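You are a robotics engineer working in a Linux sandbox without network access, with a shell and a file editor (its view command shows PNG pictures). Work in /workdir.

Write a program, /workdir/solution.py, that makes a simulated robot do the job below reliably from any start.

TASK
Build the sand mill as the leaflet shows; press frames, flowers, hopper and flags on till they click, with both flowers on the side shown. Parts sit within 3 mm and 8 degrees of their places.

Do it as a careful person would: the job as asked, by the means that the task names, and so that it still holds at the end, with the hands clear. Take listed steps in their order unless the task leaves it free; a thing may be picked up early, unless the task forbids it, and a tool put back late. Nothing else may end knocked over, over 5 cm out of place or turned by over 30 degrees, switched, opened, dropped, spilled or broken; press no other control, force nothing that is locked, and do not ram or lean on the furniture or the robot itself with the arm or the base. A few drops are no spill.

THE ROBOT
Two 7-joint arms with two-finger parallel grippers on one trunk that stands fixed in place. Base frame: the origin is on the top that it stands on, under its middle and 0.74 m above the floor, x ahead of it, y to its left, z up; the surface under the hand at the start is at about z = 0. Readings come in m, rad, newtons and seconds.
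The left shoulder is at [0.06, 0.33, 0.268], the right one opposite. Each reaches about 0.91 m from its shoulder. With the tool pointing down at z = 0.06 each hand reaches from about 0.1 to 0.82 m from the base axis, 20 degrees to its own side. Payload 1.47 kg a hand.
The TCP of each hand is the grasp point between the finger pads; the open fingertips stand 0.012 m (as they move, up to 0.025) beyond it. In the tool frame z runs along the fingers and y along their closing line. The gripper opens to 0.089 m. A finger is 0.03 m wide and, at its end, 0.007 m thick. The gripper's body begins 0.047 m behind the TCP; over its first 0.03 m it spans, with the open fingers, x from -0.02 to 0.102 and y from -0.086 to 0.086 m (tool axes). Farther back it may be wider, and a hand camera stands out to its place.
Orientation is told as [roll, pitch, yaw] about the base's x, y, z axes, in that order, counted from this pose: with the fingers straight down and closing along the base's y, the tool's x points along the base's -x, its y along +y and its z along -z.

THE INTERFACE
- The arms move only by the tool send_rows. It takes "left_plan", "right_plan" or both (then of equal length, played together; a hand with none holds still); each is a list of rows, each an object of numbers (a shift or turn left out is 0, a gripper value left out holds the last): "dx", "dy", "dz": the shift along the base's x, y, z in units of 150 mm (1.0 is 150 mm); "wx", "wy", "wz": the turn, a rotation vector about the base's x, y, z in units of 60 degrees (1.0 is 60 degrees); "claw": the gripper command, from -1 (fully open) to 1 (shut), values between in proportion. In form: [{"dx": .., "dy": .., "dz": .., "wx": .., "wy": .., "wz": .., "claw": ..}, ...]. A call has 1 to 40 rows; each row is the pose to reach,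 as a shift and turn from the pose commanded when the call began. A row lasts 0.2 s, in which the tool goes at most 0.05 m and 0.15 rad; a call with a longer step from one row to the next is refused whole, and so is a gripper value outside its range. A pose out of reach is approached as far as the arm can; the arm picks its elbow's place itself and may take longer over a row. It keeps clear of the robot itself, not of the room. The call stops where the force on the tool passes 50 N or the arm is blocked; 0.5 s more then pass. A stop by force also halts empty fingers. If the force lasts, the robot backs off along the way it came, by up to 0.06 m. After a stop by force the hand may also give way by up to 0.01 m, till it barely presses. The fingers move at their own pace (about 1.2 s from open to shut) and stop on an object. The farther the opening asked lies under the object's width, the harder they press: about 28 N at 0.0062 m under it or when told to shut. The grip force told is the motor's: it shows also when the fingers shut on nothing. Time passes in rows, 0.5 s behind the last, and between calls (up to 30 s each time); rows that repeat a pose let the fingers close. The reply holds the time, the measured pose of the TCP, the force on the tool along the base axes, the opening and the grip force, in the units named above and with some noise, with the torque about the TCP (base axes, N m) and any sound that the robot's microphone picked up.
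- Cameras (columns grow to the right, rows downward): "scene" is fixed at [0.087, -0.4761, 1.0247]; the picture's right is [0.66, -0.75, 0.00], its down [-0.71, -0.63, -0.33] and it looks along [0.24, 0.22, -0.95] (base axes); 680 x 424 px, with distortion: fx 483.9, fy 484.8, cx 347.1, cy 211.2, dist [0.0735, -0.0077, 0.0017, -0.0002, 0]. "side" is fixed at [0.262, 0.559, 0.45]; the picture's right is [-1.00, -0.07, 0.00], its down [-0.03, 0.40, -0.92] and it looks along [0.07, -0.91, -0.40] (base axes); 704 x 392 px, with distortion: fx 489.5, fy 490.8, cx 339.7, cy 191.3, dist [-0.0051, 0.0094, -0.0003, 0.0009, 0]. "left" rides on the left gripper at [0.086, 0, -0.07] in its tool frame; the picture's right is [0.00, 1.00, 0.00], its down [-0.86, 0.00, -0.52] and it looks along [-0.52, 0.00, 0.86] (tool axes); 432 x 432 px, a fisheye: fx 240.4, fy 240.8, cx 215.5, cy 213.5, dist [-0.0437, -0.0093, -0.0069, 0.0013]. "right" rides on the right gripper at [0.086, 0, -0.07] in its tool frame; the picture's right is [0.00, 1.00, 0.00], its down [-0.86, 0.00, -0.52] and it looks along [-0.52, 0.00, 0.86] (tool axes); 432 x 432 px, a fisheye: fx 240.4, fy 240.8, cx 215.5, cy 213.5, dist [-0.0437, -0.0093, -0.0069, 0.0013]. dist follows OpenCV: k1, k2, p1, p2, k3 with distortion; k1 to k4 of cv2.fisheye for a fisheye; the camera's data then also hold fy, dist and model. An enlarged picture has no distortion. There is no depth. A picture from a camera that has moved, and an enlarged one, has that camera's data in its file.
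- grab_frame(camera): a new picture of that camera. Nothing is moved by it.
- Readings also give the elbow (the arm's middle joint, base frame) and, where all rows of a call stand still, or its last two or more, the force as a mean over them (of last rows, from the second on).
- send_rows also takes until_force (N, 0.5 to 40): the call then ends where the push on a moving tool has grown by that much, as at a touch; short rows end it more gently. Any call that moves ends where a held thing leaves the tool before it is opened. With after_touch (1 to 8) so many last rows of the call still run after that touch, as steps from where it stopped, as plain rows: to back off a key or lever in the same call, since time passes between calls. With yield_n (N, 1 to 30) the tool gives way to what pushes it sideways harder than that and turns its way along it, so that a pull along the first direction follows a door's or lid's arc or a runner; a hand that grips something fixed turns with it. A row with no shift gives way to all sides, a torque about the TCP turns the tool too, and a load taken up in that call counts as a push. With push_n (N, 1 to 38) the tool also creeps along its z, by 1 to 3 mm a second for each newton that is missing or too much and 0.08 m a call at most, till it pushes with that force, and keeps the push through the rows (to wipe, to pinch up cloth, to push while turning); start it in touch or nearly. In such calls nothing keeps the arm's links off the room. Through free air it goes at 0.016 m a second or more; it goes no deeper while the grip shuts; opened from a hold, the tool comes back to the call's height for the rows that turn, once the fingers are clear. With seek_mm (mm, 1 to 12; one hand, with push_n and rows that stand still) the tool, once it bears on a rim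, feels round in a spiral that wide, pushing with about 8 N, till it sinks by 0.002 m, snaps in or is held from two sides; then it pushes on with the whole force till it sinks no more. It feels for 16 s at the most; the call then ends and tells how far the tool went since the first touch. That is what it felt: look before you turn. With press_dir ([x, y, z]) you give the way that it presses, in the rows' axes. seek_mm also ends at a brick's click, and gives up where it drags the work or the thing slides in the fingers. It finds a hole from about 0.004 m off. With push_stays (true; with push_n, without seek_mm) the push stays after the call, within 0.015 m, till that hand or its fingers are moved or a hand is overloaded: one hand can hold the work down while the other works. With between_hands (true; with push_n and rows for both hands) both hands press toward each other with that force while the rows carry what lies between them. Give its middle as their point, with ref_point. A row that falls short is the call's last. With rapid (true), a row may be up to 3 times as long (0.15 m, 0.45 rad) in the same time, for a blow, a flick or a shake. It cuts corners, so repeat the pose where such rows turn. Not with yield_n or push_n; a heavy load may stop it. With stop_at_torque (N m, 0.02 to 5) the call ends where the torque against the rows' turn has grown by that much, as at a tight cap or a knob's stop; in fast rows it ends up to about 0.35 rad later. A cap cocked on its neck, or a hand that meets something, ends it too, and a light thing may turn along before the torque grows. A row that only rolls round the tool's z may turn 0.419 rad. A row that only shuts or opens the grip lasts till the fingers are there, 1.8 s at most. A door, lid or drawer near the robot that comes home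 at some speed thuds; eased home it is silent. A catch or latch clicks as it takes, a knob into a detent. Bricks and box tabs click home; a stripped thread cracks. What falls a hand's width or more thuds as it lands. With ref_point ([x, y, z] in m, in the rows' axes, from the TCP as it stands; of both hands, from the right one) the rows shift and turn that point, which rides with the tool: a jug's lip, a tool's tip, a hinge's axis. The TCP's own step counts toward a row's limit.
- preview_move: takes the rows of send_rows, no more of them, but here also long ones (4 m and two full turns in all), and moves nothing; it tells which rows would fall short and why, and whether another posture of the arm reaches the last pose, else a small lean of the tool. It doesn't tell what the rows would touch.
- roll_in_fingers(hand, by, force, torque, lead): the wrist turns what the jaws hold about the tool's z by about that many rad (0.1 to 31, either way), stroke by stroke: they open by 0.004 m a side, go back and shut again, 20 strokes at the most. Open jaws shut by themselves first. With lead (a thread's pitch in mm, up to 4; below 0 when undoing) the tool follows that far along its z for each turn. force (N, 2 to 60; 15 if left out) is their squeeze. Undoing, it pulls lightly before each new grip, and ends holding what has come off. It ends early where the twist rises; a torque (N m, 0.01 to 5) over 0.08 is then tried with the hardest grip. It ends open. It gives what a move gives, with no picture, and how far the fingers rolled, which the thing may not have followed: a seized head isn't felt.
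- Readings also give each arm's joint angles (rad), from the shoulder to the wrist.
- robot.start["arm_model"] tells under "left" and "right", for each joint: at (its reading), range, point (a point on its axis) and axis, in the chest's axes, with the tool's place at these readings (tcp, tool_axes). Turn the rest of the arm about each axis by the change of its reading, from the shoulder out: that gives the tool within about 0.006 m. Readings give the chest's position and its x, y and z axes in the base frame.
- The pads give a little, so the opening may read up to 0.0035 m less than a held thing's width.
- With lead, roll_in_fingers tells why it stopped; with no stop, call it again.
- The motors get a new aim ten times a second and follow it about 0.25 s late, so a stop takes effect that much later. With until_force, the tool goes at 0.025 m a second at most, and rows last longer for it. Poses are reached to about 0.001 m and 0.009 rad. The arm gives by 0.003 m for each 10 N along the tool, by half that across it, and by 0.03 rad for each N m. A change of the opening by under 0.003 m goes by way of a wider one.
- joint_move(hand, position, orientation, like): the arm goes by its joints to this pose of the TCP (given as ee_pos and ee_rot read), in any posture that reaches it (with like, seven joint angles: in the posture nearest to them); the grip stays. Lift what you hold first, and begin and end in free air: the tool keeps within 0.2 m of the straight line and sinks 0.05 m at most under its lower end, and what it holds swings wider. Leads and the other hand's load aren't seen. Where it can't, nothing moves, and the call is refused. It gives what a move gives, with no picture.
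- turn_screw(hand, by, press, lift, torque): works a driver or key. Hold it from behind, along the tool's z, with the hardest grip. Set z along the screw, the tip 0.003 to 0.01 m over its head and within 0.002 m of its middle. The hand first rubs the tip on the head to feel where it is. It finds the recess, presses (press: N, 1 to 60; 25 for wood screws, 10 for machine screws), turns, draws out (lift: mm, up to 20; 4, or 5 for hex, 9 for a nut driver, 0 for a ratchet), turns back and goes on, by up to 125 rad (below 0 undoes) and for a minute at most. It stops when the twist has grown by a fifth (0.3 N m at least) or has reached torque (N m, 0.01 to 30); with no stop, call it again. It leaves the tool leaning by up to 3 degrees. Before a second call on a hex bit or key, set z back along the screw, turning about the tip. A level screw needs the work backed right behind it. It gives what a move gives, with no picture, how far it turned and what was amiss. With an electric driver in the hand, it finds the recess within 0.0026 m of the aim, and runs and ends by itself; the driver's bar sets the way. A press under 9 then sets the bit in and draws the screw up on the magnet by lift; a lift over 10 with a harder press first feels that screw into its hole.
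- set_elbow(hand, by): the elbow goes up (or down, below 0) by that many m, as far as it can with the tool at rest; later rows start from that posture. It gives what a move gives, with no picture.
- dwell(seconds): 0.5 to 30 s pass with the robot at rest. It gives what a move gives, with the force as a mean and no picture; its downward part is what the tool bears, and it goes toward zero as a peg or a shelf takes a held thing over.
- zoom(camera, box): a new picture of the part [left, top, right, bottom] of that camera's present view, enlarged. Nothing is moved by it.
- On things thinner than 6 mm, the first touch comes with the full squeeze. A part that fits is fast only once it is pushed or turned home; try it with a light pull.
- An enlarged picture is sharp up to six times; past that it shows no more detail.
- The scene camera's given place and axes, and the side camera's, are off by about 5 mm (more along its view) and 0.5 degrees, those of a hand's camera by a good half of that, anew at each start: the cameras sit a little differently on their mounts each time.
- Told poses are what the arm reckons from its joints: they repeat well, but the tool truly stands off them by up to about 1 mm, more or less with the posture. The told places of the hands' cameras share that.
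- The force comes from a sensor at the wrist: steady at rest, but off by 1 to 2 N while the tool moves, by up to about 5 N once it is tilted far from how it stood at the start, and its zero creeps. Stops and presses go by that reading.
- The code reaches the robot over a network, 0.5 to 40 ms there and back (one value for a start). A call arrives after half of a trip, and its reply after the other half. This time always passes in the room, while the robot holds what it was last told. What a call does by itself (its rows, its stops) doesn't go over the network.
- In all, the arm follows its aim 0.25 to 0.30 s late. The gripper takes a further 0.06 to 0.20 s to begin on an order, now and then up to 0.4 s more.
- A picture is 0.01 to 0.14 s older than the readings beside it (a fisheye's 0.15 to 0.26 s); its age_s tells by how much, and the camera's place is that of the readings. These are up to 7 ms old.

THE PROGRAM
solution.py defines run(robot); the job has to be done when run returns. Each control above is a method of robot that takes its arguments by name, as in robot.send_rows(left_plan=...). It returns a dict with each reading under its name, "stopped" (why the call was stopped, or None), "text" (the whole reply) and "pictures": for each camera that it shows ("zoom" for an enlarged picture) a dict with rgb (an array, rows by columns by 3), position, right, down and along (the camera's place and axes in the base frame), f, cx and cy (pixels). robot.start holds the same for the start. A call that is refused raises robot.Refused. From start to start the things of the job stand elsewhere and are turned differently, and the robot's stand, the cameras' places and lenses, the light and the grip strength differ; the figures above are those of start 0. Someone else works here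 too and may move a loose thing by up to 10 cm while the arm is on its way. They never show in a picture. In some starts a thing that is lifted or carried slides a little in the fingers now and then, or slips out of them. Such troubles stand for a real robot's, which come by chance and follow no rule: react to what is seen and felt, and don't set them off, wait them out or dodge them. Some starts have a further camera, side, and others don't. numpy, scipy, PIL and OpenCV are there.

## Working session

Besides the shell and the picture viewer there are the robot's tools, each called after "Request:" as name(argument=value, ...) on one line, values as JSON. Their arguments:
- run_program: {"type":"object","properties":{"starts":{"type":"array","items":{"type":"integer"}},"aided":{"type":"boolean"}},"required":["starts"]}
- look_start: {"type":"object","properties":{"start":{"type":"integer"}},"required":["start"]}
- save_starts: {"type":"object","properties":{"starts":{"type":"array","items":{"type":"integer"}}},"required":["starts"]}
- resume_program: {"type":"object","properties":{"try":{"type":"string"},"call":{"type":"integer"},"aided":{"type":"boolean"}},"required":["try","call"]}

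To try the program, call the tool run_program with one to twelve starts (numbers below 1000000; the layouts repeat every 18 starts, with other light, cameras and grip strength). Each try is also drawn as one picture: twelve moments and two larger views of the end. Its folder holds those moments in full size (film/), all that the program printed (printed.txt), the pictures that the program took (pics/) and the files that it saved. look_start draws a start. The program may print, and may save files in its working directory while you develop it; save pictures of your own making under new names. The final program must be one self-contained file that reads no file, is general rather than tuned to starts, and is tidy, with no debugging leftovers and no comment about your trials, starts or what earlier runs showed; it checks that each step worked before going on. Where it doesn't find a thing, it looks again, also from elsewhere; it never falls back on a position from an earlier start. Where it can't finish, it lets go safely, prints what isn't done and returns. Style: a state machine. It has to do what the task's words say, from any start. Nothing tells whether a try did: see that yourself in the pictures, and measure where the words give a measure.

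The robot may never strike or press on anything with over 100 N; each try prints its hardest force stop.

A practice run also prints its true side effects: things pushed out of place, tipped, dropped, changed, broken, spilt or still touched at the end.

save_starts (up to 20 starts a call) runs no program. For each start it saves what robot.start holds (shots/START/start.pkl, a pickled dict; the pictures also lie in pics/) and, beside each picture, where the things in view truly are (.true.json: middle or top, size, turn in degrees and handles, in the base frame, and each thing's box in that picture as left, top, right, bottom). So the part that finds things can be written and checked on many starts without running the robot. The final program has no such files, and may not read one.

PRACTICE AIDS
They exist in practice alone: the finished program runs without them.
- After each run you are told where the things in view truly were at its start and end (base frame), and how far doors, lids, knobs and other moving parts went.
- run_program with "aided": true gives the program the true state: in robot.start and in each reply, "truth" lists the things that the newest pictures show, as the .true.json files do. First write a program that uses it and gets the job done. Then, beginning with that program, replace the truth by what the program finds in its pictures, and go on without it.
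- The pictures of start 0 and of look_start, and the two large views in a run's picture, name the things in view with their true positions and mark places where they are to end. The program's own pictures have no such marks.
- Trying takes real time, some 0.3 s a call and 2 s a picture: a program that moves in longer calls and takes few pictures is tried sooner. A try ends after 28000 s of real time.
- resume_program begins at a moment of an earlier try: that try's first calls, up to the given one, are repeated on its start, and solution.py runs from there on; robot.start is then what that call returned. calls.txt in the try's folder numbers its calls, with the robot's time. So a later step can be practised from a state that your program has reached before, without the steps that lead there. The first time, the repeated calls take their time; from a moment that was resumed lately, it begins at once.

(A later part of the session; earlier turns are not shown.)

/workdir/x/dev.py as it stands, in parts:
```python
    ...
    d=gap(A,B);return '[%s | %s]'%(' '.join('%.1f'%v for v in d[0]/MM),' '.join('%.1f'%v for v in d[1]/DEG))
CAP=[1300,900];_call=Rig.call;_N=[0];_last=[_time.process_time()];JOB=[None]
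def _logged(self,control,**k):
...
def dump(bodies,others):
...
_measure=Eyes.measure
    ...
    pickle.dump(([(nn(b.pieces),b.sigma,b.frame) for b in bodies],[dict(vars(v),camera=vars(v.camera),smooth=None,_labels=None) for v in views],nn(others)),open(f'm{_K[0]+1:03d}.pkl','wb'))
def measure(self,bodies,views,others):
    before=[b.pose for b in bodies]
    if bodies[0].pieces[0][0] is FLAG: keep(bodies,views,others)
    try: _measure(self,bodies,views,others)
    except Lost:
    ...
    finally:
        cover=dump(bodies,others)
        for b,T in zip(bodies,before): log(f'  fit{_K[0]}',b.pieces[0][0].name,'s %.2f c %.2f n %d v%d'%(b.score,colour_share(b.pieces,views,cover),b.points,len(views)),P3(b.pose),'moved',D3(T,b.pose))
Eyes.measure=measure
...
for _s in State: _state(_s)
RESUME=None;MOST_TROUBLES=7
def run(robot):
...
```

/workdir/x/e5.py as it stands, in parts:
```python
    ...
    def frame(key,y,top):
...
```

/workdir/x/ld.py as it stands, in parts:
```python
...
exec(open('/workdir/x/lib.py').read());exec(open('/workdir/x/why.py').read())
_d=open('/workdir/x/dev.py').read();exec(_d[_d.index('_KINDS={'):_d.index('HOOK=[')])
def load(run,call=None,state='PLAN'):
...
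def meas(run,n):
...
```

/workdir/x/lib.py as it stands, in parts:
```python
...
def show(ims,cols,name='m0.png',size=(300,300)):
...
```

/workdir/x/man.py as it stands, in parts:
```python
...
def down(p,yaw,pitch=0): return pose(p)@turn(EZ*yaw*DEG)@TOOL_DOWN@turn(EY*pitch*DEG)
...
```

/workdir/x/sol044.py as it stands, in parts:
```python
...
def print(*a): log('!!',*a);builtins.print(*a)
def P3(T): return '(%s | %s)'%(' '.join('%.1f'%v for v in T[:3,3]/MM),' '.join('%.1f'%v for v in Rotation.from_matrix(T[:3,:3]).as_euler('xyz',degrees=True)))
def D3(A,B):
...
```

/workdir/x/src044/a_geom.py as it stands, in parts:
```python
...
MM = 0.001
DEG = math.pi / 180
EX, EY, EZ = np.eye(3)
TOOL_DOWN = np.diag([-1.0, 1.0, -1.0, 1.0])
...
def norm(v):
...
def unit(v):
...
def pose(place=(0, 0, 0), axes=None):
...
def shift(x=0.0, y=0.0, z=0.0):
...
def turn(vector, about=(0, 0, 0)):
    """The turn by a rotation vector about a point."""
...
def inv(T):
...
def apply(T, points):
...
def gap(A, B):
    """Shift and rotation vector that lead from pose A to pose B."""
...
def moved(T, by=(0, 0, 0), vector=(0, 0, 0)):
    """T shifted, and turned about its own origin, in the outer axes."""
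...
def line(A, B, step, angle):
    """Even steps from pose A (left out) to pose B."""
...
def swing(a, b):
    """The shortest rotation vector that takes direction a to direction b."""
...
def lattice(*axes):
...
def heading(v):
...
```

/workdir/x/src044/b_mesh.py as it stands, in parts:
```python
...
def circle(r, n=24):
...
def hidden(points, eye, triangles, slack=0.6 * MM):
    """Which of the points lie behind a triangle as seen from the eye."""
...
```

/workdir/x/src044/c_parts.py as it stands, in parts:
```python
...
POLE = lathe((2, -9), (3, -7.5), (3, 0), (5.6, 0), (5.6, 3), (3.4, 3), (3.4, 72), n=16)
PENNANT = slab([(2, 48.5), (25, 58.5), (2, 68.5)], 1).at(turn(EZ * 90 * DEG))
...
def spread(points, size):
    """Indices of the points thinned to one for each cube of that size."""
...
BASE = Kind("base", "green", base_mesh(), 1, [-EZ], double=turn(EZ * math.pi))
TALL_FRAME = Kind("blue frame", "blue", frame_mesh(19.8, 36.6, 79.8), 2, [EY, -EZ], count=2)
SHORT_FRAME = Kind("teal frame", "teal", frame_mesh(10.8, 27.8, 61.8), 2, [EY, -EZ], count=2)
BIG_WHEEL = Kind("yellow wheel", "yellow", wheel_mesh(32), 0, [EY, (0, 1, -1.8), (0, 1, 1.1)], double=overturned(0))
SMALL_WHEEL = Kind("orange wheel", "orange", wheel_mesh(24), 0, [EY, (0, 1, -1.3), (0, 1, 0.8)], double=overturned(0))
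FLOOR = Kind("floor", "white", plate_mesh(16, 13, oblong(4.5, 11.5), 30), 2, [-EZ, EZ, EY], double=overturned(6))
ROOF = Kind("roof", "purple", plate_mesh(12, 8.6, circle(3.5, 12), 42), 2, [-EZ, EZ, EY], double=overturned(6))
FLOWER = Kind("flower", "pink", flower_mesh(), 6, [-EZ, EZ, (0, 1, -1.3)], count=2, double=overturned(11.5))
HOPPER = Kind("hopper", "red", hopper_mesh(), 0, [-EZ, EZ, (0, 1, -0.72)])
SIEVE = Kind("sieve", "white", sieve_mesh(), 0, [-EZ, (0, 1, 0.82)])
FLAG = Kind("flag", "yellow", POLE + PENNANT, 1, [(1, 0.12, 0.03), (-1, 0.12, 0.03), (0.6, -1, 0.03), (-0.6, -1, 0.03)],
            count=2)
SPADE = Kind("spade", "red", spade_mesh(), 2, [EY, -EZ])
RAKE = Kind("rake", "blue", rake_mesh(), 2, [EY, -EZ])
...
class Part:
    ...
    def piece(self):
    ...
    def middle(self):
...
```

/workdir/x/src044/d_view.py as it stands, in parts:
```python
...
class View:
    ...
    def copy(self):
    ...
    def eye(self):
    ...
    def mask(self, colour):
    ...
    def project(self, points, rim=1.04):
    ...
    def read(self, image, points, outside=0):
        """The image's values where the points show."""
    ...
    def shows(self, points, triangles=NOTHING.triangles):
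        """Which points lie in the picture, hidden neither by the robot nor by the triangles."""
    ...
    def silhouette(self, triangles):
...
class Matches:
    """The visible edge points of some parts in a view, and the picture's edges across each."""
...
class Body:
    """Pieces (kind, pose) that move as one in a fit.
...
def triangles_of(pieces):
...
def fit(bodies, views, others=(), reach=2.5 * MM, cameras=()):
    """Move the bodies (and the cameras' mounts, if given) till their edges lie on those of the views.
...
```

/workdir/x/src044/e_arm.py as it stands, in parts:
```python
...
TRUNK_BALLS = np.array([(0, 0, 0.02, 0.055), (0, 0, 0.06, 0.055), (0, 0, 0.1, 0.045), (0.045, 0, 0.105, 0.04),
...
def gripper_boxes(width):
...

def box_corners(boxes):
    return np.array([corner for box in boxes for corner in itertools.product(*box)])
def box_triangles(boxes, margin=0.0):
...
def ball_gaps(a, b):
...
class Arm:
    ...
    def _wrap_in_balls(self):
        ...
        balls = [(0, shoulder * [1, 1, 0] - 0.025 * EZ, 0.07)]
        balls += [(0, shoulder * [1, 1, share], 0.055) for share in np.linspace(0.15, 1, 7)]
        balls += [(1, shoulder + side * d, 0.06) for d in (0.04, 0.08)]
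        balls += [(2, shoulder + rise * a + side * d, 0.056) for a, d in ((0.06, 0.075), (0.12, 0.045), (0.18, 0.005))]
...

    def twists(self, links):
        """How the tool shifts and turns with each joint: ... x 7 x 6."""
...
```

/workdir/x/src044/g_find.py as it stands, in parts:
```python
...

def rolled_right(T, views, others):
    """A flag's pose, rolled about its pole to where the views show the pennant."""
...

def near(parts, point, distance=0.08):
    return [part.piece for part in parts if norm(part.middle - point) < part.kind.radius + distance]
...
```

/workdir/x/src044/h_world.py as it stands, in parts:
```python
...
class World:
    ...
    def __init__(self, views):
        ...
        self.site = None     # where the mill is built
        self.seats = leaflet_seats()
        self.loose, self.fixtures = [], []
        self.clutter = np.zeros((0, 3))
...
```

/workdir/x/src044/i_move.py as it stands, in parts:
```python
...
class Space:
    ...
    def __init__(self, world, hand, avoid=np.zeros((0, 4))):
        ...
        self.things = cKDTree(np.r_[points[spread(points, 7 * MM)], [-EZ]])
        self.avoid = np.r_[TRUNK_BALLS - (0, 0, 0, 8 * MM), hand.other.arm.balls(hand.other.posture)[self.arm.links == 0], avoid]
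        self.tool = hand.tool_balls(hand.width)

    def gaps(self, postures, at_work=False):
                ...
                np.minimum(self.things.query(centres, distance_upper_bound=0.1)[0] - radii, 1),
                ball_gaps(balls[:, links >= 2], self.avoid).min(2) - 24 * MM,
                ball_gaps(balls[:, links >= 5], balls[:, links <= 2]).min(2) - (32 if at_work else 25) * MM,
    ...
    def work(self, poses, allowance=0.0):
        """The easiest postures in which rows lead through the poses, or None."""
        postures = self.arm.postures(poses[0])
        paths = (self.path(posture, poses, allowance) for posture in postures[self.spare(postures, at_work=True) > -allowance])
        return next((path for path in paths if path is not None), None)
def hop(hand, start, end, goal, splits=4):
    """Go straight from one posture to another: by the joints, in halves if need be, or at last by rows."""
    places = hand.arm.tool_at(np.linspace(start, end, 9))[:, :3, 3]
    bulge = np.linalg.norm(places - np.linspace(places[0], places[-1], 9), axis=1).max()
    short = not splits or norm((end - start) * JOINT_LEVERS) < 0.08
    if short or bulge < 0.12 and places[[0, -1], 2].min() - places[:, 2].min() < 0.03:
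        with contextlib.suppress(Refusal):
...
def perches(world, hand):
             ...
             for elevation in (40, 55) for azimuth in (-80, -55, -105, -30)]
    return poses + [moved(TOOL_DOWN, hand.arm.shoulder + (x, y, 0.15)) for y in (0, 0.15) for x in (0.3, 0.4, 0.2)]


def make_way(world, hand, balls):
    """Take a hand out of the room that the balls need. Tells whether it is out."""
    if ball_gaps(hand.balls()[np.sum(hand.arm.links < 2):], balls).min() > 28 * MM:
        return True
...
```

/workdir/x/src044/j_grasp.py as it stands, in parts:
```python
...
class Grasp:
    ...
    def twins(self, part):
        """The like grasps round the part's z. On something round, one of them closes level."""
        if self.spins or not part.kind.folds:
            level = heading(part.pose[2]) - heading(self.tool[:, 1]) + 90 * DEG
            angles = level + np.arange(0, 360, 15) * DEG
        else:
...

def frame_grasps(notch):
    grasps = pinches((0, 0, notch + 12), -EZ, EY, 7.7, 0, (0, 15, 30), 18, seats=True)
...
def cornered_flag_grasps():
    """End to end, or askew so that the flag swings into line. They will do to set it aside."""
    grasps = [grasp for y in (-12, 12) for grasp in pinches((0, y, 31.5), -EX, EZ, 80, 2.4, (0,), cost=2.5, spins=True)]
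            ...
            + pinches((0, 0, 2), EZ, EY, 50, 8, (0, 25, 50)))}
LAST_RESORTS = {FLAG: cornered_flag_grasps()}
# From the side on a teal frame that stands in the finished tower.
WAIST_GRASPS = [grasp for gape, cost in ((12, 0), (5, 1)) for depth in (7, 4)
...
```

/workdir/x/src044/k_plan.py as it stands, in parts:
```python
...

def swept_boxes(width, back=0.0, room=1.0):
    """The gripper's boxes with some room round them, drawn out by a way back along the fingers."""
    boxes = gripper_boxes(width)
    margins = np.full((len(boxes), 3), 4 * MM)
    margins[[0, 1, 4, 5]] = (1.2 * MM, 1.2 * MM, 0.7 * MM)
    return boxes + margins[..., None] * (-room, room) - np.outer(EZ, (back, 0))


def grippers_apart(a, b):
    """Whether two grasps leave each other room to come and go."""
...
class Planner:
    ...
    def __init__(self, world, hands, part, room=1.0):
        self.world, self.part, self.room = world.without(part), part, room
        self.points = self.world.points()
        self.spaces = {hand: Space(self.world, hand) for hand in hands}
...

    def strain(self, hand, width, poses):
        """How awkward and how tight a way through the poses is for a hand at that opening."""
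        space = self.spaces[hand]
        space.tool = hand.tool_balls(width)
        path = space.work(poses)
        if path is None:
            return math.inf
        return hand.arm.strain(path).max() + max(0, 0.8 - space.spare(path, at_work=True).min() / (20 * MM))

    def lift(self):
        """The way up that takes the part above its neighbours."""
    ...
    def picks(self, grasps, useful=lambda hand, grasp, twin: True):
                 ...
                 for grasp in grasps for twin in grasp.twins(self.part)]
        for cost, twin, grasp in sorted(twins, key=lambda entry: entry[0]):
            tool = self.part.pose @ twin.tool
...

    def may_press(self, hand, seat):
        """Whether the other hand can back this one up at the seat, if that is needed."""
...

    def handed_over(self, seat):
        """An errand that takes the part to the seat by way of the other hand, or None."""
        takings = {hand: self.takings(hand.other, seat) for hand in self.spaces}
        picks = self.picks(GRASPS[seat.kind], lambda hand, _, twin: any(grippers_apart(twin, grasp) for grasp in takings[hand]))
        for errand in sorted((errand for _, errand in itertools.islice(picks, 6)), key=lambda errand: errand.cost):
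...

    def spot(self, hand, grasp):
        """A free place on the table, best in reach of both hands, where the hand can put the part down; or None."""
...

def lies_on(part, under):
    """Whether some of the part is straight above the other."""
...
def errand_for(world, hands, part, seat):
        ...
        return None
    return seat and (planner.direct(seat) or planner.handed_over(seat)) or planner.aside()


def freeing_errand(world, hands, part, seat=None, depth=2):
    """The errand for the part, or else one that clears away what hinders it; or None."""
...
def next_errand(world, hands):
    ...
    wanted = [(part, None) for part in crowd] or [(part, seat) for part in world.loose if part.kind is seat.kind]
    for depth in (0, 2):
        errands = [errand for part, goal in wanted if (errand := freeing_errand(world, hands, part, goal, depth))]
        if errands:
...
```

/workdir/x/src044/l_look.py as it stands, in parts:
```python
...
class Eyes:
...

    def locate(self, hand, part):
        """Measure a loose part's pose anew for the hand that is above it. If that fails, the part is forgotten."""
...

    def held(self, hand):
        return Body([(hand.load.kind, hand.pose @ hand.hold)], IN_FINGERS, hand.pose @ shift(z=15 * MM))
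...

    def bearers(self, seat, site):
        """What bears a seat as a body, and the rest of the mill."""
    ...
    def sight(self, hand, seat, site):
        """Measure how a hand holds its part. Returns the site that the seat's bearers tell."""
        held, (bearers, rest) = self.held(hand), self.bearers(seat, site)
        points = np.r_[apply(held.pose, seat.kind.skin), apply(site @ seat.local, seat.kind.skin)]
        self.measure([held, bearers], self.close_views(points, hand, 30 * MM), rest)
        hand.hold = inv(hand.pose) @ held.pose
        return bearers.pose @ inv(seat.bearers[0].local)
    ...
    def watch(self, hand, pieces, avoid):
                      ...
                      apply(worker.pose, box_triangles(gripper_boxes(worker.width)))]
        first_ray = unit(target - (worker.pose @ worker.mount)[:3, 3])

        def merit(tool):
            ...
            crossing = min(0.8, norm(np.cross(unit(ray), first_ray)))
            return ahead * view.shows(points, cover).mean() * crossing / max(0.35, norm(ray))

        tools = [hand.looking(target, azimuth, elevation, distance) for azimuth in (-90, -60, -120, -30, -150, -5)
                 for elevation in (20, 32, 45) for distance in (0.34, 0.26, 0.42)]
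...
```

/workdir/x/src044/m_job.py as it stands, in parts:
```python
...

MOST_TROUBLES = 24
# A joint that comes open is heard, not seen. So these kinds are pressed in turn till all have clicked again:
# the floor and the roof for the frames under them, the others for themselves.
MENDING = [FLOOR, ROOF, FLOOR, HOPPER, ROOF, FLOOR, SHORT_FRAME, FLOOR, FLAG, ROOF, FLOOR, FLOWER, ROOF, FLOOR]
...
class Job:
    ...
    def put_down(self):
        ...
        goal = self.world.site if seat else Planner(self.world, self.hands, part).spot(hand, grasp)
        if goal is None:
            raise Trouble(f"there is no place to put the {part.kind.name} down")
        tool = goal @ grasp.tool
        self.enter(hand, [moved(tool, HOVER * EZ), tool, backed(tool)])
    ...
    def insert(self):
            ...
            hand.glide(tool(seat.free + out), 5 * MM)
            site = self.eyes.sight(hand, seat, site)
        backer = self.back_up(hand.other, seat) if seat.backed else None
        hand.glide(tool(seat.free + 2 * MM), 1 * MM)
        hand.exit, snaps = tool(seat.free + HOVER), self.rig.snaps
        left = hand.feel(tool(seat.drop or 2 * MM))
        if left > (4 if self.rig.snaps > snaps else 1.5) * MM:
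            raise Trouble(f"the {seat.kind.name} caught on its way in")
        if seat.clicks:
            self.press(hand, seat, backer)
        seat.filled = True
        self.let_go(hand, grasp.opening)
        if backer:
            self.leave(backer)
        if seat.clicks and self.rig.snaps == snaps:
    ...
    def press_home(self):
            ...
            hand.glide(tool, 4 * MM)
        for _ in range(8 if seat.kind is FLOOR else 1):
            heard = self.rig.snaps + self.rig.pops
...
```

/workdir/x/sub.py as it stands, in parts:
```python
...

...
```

```bash
cd /workdir && cat > x/e1.py <<'EOF'
import sys;sys.path.insert(0,'x')
from sub import *
# A, B
sub('e','''        balls += [(0, shoulder * [1, 1, share], 0.055) for share in np.linspace(0.15, 1, 7)]
''','''        balls += [(0, shoulder * [1, 1, share], r * MM) for share, r in zip(np.linspace(0.15, 1, 7), (64, 61, 56, 53, 52, 53, 55))]
''')
sub('e','''    def twists(self, links):''','''    def wrist_ahead(self, posture):
        """How far the wrist is out in front of the first joint's axis."""
        return (apply(self.motions(np.r_[0, posture[1:]])[5], self.points[5]) - self.shoulder)[0]

    def twists(self, links):''')
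sub('i','''    """Go straight from one posture to another: by the joints, in halves if need be, or at last by rows."""
''','''    """Go straight from one posture to another: by the joints, in halves if need be, or at last by rows.

    With the wrist near the first joint's axis, the robot keeps to the posture that is asked for only over a short way.
    """
''')
sub('i','''    if short or bulge < 0.12 and''','''    plain = hand.arm.wrist_ahead(end) > 0.11 or np.abs(end - start)[:6].max() < 0.45
    if short or plain and bulge < 0.12 and''')
sub('i','''        self.avoid = np.r_[TRUNK_BALLS - (0, 0, 0, 8 * MM), hand.other.arm.balls(hand.other.posture)[self.arm.links == 0], avoid]
''','''        stand = np.r_[TRUNK_BALLS, hand.other.arm.balls(hand.other.posture)[self.arm.links == 0]]
        self.avoid = np.r_[stand - (0, 0, 0, (18 if world.tight else 8) * MM), avoid]
''')
sub('i','ball_gaps(balls[:, links >= 2], self.avoid)','ball_gaps(balls[:, links >= 1], self.avoid)')
sub('i','np.sum(hand.arm.links < 2):','np.sum(hand.arm.links == 0):')
sub('i','''    return poses + [moved(TOOL_DOWN, hand.arm.shoulder + (x, y, 0.15)) for y in (0, 0.15) for x in (0.3, 0.4, 0.2)]
''','''    return poses + [moved(TOOL_DOWN, hand.arm.shoulder + (x, y, z))
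                    for z in (0.15, 0.3) for y in (0, 0.15) for x in (0.3, 0.4, 0.2)]
''')
sub('h','''        self.seats = leaflet_seats()
''','''        self.tight = False   # whether the present errand has to do with less room and with odd grasps
        self.seats = leaflet_seats()
''')
# J
sub('j','''        """The like grasps round the part's z. On something round, one of them closes level."""
        if self.spins or not part.kind.folds:
            level = heading(part.pose[2]) - heading(self.tool[:, 1]) + 90 * DEG
''','''        """The like grasps round the part's z. On something round that is not upright, one of them closes level."""
        if self.spins or not part.kind.folds:
            level = heading(part.pose[2]) - heading(self.tool[:, 1]) + 90 * DEG if abs(part.pose[2, 2]) < 0.95 else 0
''')
# G
between('k','def swept_boxes','def grippers_apart','')
sub('e','''def box_corners(boxes):''','''def swept_boxes(width, back=0.0, room=1.0):
    """The gripper's boxes with some room round them, drawn out by a way back along the fingers."""
    boxes = gripper_boxes(width)
    margins = np.full((len(boxes), 3), 4 * MM)
    margins[[0, 1, 4, 5]] = (1.2 * MM, 1.2 * MM, 0.7 * MM)
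    return boxes + margins[..., None] * (-room, room) - np.outer(EZ, (back, 0))


def box_corners(boxes):''')
sub('j','''def frame_grasps(notch):''','''def all_round(kind, *lines, spins=False):
    """Odd grasps for a part that lies awkwardly: across each line (point, direction, width and depth)
    from every side from which the gripper clears the part itself."""
    grasps = []
    for (point, across, width, depth), angle in itertools.product(lines, range(0, 360, 30)):
        approach = turn(across * angle * DEG)[:3, :3] @ np.roll(across, 1)
        for grasp in pinches(point, approach, across, width, depth, (0,), 8, cost=2, spins=spins):
            skin = apply(inv(grasp.tool), kind.skin)
            if all(box_distance(swept_boxes(w, 0.1, 0), skin).min() > 0 for w in (grasp.width + 3.5 * MM, grasp.opening)):
                grasps.append(grasp)
    return grasps


def frame_grasps(notch):''')
sub('j','''LAST_RESORTS = {FLAG: cornered_flag_grasps()}
''','''ODD_GRASPS = {
    BASE: all_round(BASE, ((30, 0, 16), EX, 18, 8), ((-30, 0, 16), EX, 18, 8), ((0, 45, 6), EZ, 12, 0), ((0, -45, 6), EZ, 12, 0)),
    **{kind: all_round(kind, ((0, 0, 10), EY, 7.7, 0), ((20, 0, top - 14), EY, 7.7, 0), ((0, 0, 8), EX, 55.5, 2.5),
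                       ((0, 0, top - 8), EX, 55.5, 2.5)) for kind, top in ((TALL_FRAME, 80), (SHORT_FRAME, 62))},
    **{kind: all_round(kind, ((0, 0, 0), EY, 2 * r - 3, 12), ((r - 18, 0, 0), EZ, 38, 0), ((0, 0, 41), EY, 6, 8))
       for kind, r in ((BIG_WHEEL, 32), (SMALL_WHEEL, 24.8))},
    **{kind: all_round(kind, ((0, 0, 6), EY, 58, 4.6), ((36, 0, 6), EY, 58, 4.6), ((36, 15, 6), EZ, 12, 0),
                       ((36, -15, 6), EZ, 12, 0)) for kind in (FLOOR, ROOF)},
    **{kind: all_round(kind, ((0, 0, 68), EY, 3.8, 0)) + all_round(kind, ((0, 0, 32), EX, 7.6, 2.4), spins=True)
       for kind in (SPADE, RAKE)},
    FLOWER: all_round(FLOWER, ((0, 0, 11.5), EY, 36.5, 2.5), ((0, 0, 7.5), EZ, 15, 4)),
    HOPPER: all_round(HOPPER, ((0, 0, 39), EY, 58.2, 6), ((25.5, 0, 41), EX, 7, 4), ((0, 0, 4), EY, 15.6, 4)),
    SIEVE: all_round(SIEVE, ((0, 0, 20), EY, 13, 4), ((0, 0, 2), EY, 50, 8), ((17, 0, 1.75), EZ, 3.5, 6)),
    FLAG: cornered_flag_grasps()}
''')
sub('j','''    """End to end, or askew so that the flag swings into line. They will do to set it aside."""''','''    """End to end, or askew so that the flag swings into line."""''')
sub('k','''        self.world, self.part, self.room = world.without(part), part, room
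''','''        self.world, self.part, self.room = world.without(part), part, room * (0.5 if world.tight else 1)
''')
between('k','    def strain(self, hand, width, poses):','    def lift(self):','''    def strain(self, hand, width, poses):
        """How awkward and how tight a way through the poses is for a hand at that opening."""
        space = self.spaces[hand]
        space.tool = hand.tool_balls(width)
        path = space.work(poses)
        if path is None:
            return math.inf
        return hand.arm.strain(path).max() + max(0, 0.8 - space.spare(path, at_work=True).min() / (20 * MM))

''')
sub('i','''        postures = self.arm.postures(poses[0])
        paths =''','''        if ball_gaps(balls_at(np.array(poses), self.tool), self.avoid).min() < 24 * MM - allowance:
            return None
        postures = self.arm.postures(poses[0])
        paths =''')
between('k','        for cost, twin, grasp in sorted(twins','    def may_press','''        twins.sort(key=lambda entry: entry[0])
        options = ((cost, twin, grasp, hand) for cost, twin, grasp in twins
                   if lean(tool := self.part.pose @ twin.tool) < 65 * DEG and self.fits(tool, twin, lift)
                   for hand in self.spaces if useful(hand, grasp, twin))
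        for cost, twin, grasp, hand in itertools.islice(options, 500):
            tool = self.part.pose @ twin.tool
            strain = self.strain(hand, twin.opening, [backed(tool), tool, moved(tool, lift)])
            strain += 0.4 * sum(errand.hand is hand for errand in setbacks)
            if strain < math.inf:
                yield grasp, Errand(self.part, hand, twin, cost=cost + strain)

''')
sub('k','''    def handed_over(self, seat):
        """An errand that takes the part to the seat by way of the other hand, or None."""''','''    def handed_over(self, seat, grasps):
        """An errand that lifts the part by one of the grasps and takes it to the seat by way of the other hand, or None."""''')
sub('k','''        picks = self.picks(GRASPS[seat.kind], lambda hand, _, twin:''','''        picks = self.picks(grasps, lambda hand, _, twin:''')
between('k','    def spot(self, hand, grasp):','def lies_on','''    def spots(self, hand, grasp):
        """Free places on the table, best in reach of both hands, where the hand can put the part down.

        If the grasp does not let it lie, the part is let go leaning or standing.
        """
        kind, site = self.part.kind, self.world.site
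        places = lattice(np.arange(0.1, 0.5, 0.02), np.arange(self.world.low[1] + 0.11, 0.3, 0.02)).reshape(-1, 2)
        feet = np.concatenate([circle(0.1) + h.arm.shoulder[:2] for h in hand.rig.hands] + [circle(0.1)])
        filled = np.r_[self.points[:, :2], apply(site, BASE.skin * 1.3)[:, :2], feet]
        room = cKDTree(filled[spread(filled, 5 * MM)]).query(places)[0] - kind.radius
        costs = (np.linalg.norm(places - (0.28, -0.05), axis=1) + 0.4 * np.linalg.norm(places - self.part.middle[:2], axis=1)
                 - 3 * np.minimum(room, 0.04))
        places = places[[i for i in np.argsort(costs) if room[i] > 10 * MM]]
        places = places[np.sort(spread(places, 0.05))[:30]]
        lying = laid_down(kind, self.part.pose)
        for share in (0, 0.4, 1):
            T = turn(share * swing((lying @ grasp.tool)[:3, 2], -EZ)) @ lying
            T = moved(T, -np.r_[apply(T, kind.middle)[:2], apply(T, kind.corners)[:, 2].min()])
            lowest = apply(T @ grasp.tool, box_corners(swept_boxes(grasp.opening)))[:, 2].min()
            T = moved(T, EZ * np.clip(1 * MM - lowest, 0, 15 * MM))
            for place in places:
                tools = [shift(*place) @ turn(EZ * yaw * DEG) @ T @ grasp.tool for yaw in range(0, 360, 45)]
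                strains = [self.strain(hand, grasp.opening, [moved(tool, HOVER * EZ), tool, backed(tool)])
                           if self.fits(tool, grasp, HOVER * EZ) else math.inf for tool in tools]
                if min(strains) < math.inf:
                    yield tools[np.argmin(strains)] @ inv(grasp.tool)

    def spot(self, hand, grasp):
        """Where to put the part down, if possible so that one hand can take it from there to its seat; or None."""
        kind, spots = self.part.kind, list(itertools.islice(self.spots(hand, grasp), 10))
        seat = next((seat for seat in self.world.open_seats if seat.kind is kind and kind not in (BASE, FLAG)), None)
        handy = (T for T in spots if seat and Planner(self.world.before(seat), self.spaces, Part(kind, laid_down(kind, T))).direct(seat))
        return next(itertools.chain(handy, spots), None)

    def aside(self, grasps):
        """An errand that lifts the part by one of the grasps and sets it aside, or None."""
        if self.part.asides > (3 if self.world.tight else 1) or self.part.in_holder and self.part.kind is not FLOWER:
            return None
        errands = sorted((errand for _, errand in itertools.islice(self.picks(grasps), 6)), key=lambda errand: errand.cost)
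        return next((errand for errand in errands if next(self.spots(errand.hand, errand.grasp), None) is not None), None)


''')
sub('k','''    return seat and (planner.direct(seat) or planner.handed_over(seat)) or planner.aside()
''','''    usual, odd = GRASPS[part.kind], ODD_GRASPS[part.kind] * world.tight
    if seat and len(part.setbacks) >= 2 + 3 * part.asides and (errand := planner.aside(usual)):
        return errand
    return (seat and (planner.direct(seat) or planner.handed_over(seat, usual)) or planner.aside(usual)
            or seat and part.kind is not FLAG and planner.handed_over(seat, odd) or planner.aside(odd))
''')
sub('k','''    for depth in (0, 2):
''','''    for depth, world.tight in itertools.product((0, 2), (False, True)):
''')
# M, I
sub('m','range(8 if seat.kind is FLOOR else 1)','range(14 if seat.kind is FLOOR else 1)')
EOF
python3 x/e1.py && cat > x/t1.py <<'EOF'
import time;t=time.time()
exec(open('x/ld.py').read());print('load',time.time()-t)
print({k.name:len(v) for k,v in ODD_GRASPS.items()})
def nx(J):
    t=time.time()
    try: e=next_errand(J.world,J.hands);print(' =>',e.part.kind.name,e.hand.name,'HO'*e.handed_over,'' if e.seat else 'ASIDE','tight',J.world.tight,P3(e.part.pose@e.grasp.tool@TOOL_DOWN),'w',e.grasp.width,'cost %.1f'%e.cost,'%.0fs'%(time.time()-t));return e
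    except Trouble as x: print(' =>',x,'%.0fs'%(time.time()-t))
if __name__=='__main__':
  for a in sys.argv[1:]:
    run,call=a.split(':');J=load(run,int(call));print(run,J.world.open_seats[0].kind.name,flush=True);nx(J)
EOF
export OMP_NUM_THREADS=1; (timeout 500 python3 x/t1.py 044_start92:186 044_start105:466 > /tmp/a.txt 2>&1 & timeout 500 python3 x/t1.py 044_start100:449 043_start81:561 > /tmp/b.txt 2>&1; wait); cat /tmp/a.txt /tmp/b.txt
```

```text
load 4.707300901412964
{'base': 24, 'blue frame': 82, 'teal frame': 94, 'yellow wheel': 44, 'orange wheel': 36, 'floor': 78, 'roof': 82, 'spade': 42, 'rake': 42, 'flower': 48, 'hopper': 28, 'sieve': 44, 'flag': 68}
044_start92 floor
 => floor left   tight True (97.3 -90.8 25.4 | 0.1 -15.0 66.6) w 0.058 cost 2.4 11s
044_start105 hopper
 => hopper right   tight False (389.7 -490.9 52.9 | -0.0 -15.0 -64.7) w 0.0582 cost 3.2 8s
load 4.325448513031006
{'base': 24, 'blue frame': 82, 'teal frame': 94, 'yellow wheel': 44, 'orange wheel': 36, 'floor': 78, 'roof': 82, 'spade': 42, 'rake': 42, 'flower': 48, 'hopper': 28, 'sieve': 44, 'flag': 68}
044_start100 flower
 => flower left  ASIDE tight False (170.6 -378.4 49.7 | 0.0 -0.0 150.0) w 0.0365 cost 3.0 3s
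043_start81 flag
 => flag right  ASIDE tight True (225.5 -383.9 20.4 | 1.8 -15.0 176.3) w 0.08 cost 4.7 4s
```

```bash
cd /workdir && cat > x/e2.py <<'EOF'
import sys;sys.path.insert(0,'x')
from sub import *
sub('i','''        stand = np.r_[TRUNK_BALLS, hand.other.arm.balls(hand.other.posture)[self.arm.links == 0]]
        self.avoid = np.r_[stand - (0, 0, 0, (18 if world.tight else 8) * MM), avoid]
''','''        stand = np.r_[TRUNK_BALLS - (0, 0, 0, 8 * MM), hand.other.arm.balls(hand.other.posture)[self.arm.links == 0]]
        self.avoid = np.r_[stand - (0, 0, 0, 10 * MM * world.tight), avoid] + (0, 0, 0, 24 * MM)
''')
sub('i','self.avoid).min(2) - 24 * MM,','self.avoid).min(2),')
sub('i','.min() < 24 * MM - allowance:','.min() < -allowance:')
between('k','    usual, odd = GRASPS','def freeing_errand','''    usual, odd = GRASPS[part.kind], ODD_GRASPS[part.kind]
    errand = planner.aside(usual) if len(part.setbacks) >= 2 + 3 * part.asides else None
    errand = errand or seat and (planner.direct(seat) or planner.handed_over(seat, usual)) or planner.aside(usual)
    if errand or not world.tight:
        return errand
    return seat and part.kind is not FLAG and planner.handed_over(seat, odd) or planner.aside(odd)


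''')
# C
between('g','def rolled_right','def near(','''def pennant_roll(T, views, others):
    """A flag's pose, rolled about its pole to where the views show most yellow."""
    rolls = np.arange(-180, 180, 4) * DEG
    gains = np.zeros(len(rolls))
    yellow = triangles_of(piece for piece in others if piece[0].colour == "yellow")
    for view in views:
        scale = view.focal[0] * MM / norm(view.eye - T[:3, 3])
        known = grown(view.silhouette(np.r_[apply(T, POLE.triangles * MM), yellow]), math.ceil(scale))
        values = (view.mask("yellow") - 0.25) * ~(known | view.mask("dark")) / scale ** 2
        gains += [values[view.silhouette(apply(T @ turn(EZ * roll), PENNANT.triangles * MM)) > 0].sum() for roll in rolls]
    return T @ turn(EZ * rolls[np.argmax(gains + (rolls == 0) * (10 + 0.15 * gains.max()))])


def rolled_right(T, views, others, anywhere=True):
    """A flag's pose, rolled till the pennant's edges fit: by a little, or if it may be anywhere by any angle."""
    starts = [(T, 0)] + ([(pennant_roll(T, views, others), 0.03)] if anywhere else [])
    bodies = {Body([(FLAG, start @ turn(EZ * roll * DEG))], (0.2, 0.2, 0.5, 0.2, 0.2, 10), start): credit
              for start, credit in starts for roll in (0, -4, 4, -8, 8)}
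    for body in bodies:
        fit([body], views, others, 0.6 * MM)
    DEBUG.append([(round(float(b.score),2), b.points) for b in bodies])
    return max(bodies, key=lambda body: body.score + bodies[body]).pose


''')
between('l','    def measure(self','    def locate','''    def measure(self, bodies, views, others, may_roll=True):
        """Fit the bodies, and make sure that the pictures do show them there. All but the first may be hidden."""
        first = bodies[0]
        for reach in (3 * MM, 7 * MM):
            fit(bodies, views, others, reach)
            if first.pieces[0][0] is FLAG:
                first.pieces = [(FLAG, rolled_right(first.pose, views, others, may_roll))]
            cover = triangles_of([piece for body in bodies for piece in body.pieces] + others)
            doubtful = [body for body in bodies if (body is first or body.points > 60)
                        and body.score < max(0.42, 1.05 - colour_share(body.pieces, views, cover))]
            if not doubtful:
                return
        raise Lost(f"the {doubtful[0].pieces[0][0].name} is not where it was expected")

''')
between('l','    def held(self','    def bearers','''    def held(self, hand, views, others):
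        """A hand's part as a body for a fit. If it fits badly, it may have slid in the fingers or swung between them."""
        kind, pads = hand.load.kind, hand.pose @ shift(z=15 * MM)

        def body(angle=0, slide=(0, 0, 0)):
            slip = pose(np.array(slide) * MM) @ turn(EY * angle * DEG, 15 * MM * EZ)
            return Body([(kind, hand.pose @ slip @ hand.hold)], IN_FINGERS, pads)

        def score(*slip):
            trial = body(*slip)
            fit([trial], views, others, 3 * MM)
            return trial.score

        if (unmoved := score()) > 0.62:
            return body()
        slips = itertools.product((0, -10, 10, -20, 20), ((0, 0, 0), (0, 0, 6), (-6, 0, 0), (6, 0, 0)))
        scores = {(): unmoved + 0.1, **{slip: score(*slip) for slip in slips}}
        return body(*max(scores, key=scores.get))

    def offered(self, hand):
        """The pose of the part that the other hand holds out, as this hand reckons it."""
        giver = hand.other
        views = self.close_views(apply(giver.pose @ giver.hold, giver.load.kind.skin), hand, 12 * MM)
        body = self.held(giver, views, [])
        body.sigma = np.hypot(body.sigma, 1)
        self.measure([body], views, [])
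        giver.hold = inv(giver.pose) @ body.pose
        return body.pose

''')
sub('l','''        held, (bearers, rest) = self.held(hand), self.bearers(seat, site)
        points = np.r_[apply(held.pose, seat.kind.skin), apply(site @ seat.local, seat.kind.skin)]
        self.measure([held, bearers], self.close_views(points, hand, 30 * MM), rest)
''','''        points = np.concatenate([apply(T, seat.kind.skin) for T in (hand.pose @ hand.hold, site @ seat.local)])
        views, (bearers, rest) = self.close_views(points, hand, 30 * MM), self.bearers(seat, site)
        held = self.held(hand, views, bearers.pieces + rest)
        self.measure([held, bearers], views, rest, may_roll=False)
''')
# D
sub('l','''        first_ray = unit(''','''        own = box_triangles(gripper_boxes(hand.width)[:-2])
        first_ray = unit(''')
sub('l','view.shows(points, cover).mean()','view.shows(points, np.r_[cover, apply(tool, own)]).mean()')
sub('l','tools = [hand.looking(target, azimuth, elevation, distance) for','tools = [hand.looking(target + 25 * MM * EZ, azimuth, elevation, distance) for')
# insert
sub('m','''        if goal is None:
            raise Trouble(f"the {hand.name} hand cannot''','''        if goal is None:
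            self.errand.seat = None
            raise Trouble(f"the {hand.name} hand cannot''')
between('m','''            site = self.eyes.sight(hand, seat, site)
''','''        if seat.clicks:
            self.press''','''            site = self.eyes.sight(hand, seat, site)
            if abs(gap(inv(grasp.tool), hand.hold)[1][1]) > 6 * DEG:
                self.errand.grasp = replace(grasp, tool=inv(hand.hold))
                raise Trouble(f"the {seat.kind.name} has turned in the fingers")
        backer = self.back_up(hand.other, seat) if seat.backed else None
        hand.exit, snaps = tool(seat.free + HOVER), self.rig.snaps
        for nudge in NUDGES if seat.kind in (RAKE, SPADE) else NUDGES[:1]:
            hand.glide(moved(tool(seat.free + 2 * MM), nudge), 1 * MM)
            if hand.feel(moved(tool(seat.drop or 2 * MM), nudge)) < (4 if self.rig.snaps > snaps else 1.5) * MM:
                break
        else:
            raise Trouble(f"the {seat.kind.name} caught on its way in")
''')
sub('m','''MOST_TROUBLES = 24
''','''MOST_TROUBLES = 24
NUDGES = 1.2 * MM * np.array([0 * EX, EX, -EX, EY, -EY])   # where to feel for a socket
''')
sub('x/dev.py','def measure(self,bodies,views,others):','def measure(self,bodies,views,others,**k):')
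sub('x/dev.py','try: _measure(self,bodies,views,others)','try: _measure(self,bodies,views,others,**k)')
sub('x/dev.py',"        cover=dump(bodies,others)\n","        cover=dump(bodies,others);DEBUG.clear()\n")
sub('x/dev.py','CAP=[1300,900]','CAP=[1700,1500]')
sub('x/dev.py','MOST_TROUBLES=7','MOST_TROUBLES=14')
EOF
python3 x/e2.py && cat > x/t2.py <<'EOF'
exec(open('x/ld.py').read())
import os
for d in sorted(glob.glob('runs/044_*'))[int(sys.argv[1])::2]:
  for f in sorted(glob.glob(d+'/m0*.pkl')+glob.glob(d+'/m1*.pkl')):
    n=int(f[-7:-4]);B,V,O=meas(d[5:],n)
    if B[0].pieces[0][0] is not FLAG: continue
    fit(B,V,O,.003);T=B[0].pose;r=gap(np.eye(4),inv(T)@pennant_roll(T,V,O))[1][2]/DEG
    if abs(r)>9:
        DEBUG.clear();U=rolled_right(T,V,O);print(d,n,len(B),'mask roll %.0f final %.0f'%(r,gap(np.eye(4),inv(T)@U)[1][2]/DEG),max(DEBUG[0][:5]),max(DEBUG[0][5:]),flush=True)
EOF
export OMP_NUM_THREADS=1; (timeout 500 python3 x/t2.py 0 > /tmp/a.txt 2>&1 & timeout 500 python3 x/t2.py 1 > /tmp/b.txt 2>&1; wait); cat /tmp/a.txt /tmp/b.txt
```

```text
runs/044_start105 59 1 mask roll 12 final 9 (0.77, 165) (0.77, 165)
runs/044_start105 68 2 mask roll -164 final -0 (0.66, 172) (0.62, 128)
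runs/044_start105 69 2 mask roll 156 final 159 (0.6, 140) (0.65, 189)
runs/044_start94 61 2 mask roll 140 final 150 (0.73, 166) (0.7, 137)
runs/044_start94 62 2 mask roll -148 final 11 (0.69, 149) (0.65, 185)
runs/044_start91 66 2 mask roll -124 final -128 (0.6, 131) (0.58, 101)
runs/044_start91 67 2 mask roll -104 final -106 (0.26, 147) (0.25, 156)
runs/044_start91 68 2 mask roll 76 final 73 (0.3, 204) (0.34, 173)
runs/044_start91 69 2 mask roll -80 final -72 (0.3, 206) (0.33, 182)
runs/044_start95 59 1 mask roll -168 final -166 (0.51, 216) (0.51, 199)
runs/044_start95 60 1 mask roll -20 final -13 (0.47, 216) (0.45, 209)
runs/044_start95 61 2 mask roll 128 final 133 (0.45, 178) (0.47, 143)
runs/044_start95 63 2 mask roll -156 final -161 (0.38, 135) (0.36, 158)
runs/044_start99 62 1 mask roll 64 final 65 (0.63, 298) (0.72, 267)
runs/044_start99 65 2 mask roll -160 final -161 (0.6, 170) (0.59, 127)
runs/044_start99 66 2 mask roll 160 final 160 (0.48, 141) (0.51, 172)
```

```bash
cd /workdir && cat > x/t3.py <<'EOF'
exec(open('x/ld.py').read())
from types import SimpleNamespace as NS
ims=[]
for run,n in (('044_start95',59),('044_start99',62),('044_start105',59),('044_start91',66),('044_start99',66),('044_start105',69)):
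    B,V,O=meas(run,n);b=B[0];hp=b.frame@shift(z=-.015);h=NS(pose=hp,hold=inv(hp)@b.pose,load=NS(kind=FLAG));E=Eyes(None,None);t=time.time()
    if abs(b.sigma[0]-2)>.3: print(run,n,'locate');continue
    body=E.held(h,V,[p for x in B[1:] for p in x.pieces]+O);body.sigma=b.sigma;print(run,n,'start',D3(h.hold,inv(hp)@body.pose))
    try: E.measure([body]+B[1:],V,O,may_roll=len(B)==1)
    except Lost as e: print(e)
    print('   end',D3(h.hold,inv(hp)@body.pose),'%.2f'%body.score,'%.1fs'%(time.time()-t))
    for v in V:
        im=v.rgb.copy()
        for u in v.project(Matches(v,body,triangles_of(body.pieces),.001).points): cv2.circle(im,tuple(np.round(u*16).astype(int).tolist()),10,(255,0,255),-1,cv2.LINE_AA,4)
        ims.append(im)
show(ims,4,'m0.png',(380,380))
EOF
OMP_NUM_THREADS=1 timeout 500 python3 x/t3.py
```

```text
044_start95 59 start [-0.72 -0.00 -2.69 | -0.00 20.00 0.00]
   end [-0.67 0.69 -3.41 | -7.84 21.83 3.97] 0.74 0.8s
044_start99 62 locate
044_start105 59 start [-0.00 0.00 -0.00 | 0.00 0.00 0.00]
   end [0.55 0.40 -0.31 | -10.22 0.20 -0.12] 0.69 0.3s
044_start91 66 start [-0.00 0.00 0.00 | -0.00 0.00 0.00]
   end [-0.40 -0.60 0.28 | -0.15 -0.34 -0.12] 0.70 0.4s
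044_start99 66 start [-0.00 -0.00 0.00 | -0.00 -0.00 -0.00]
   end [-0.64 0.08 0.32 | -0.14 0.15 -11.48] 0.55 1.5s
044_start105 69 start [0.00 0.00 0.00 | -0.00 -0.00 0.00]
   end [0.17 0.31 0.08 | -0.36 0.02 8.61] 0.59 1.5s
```

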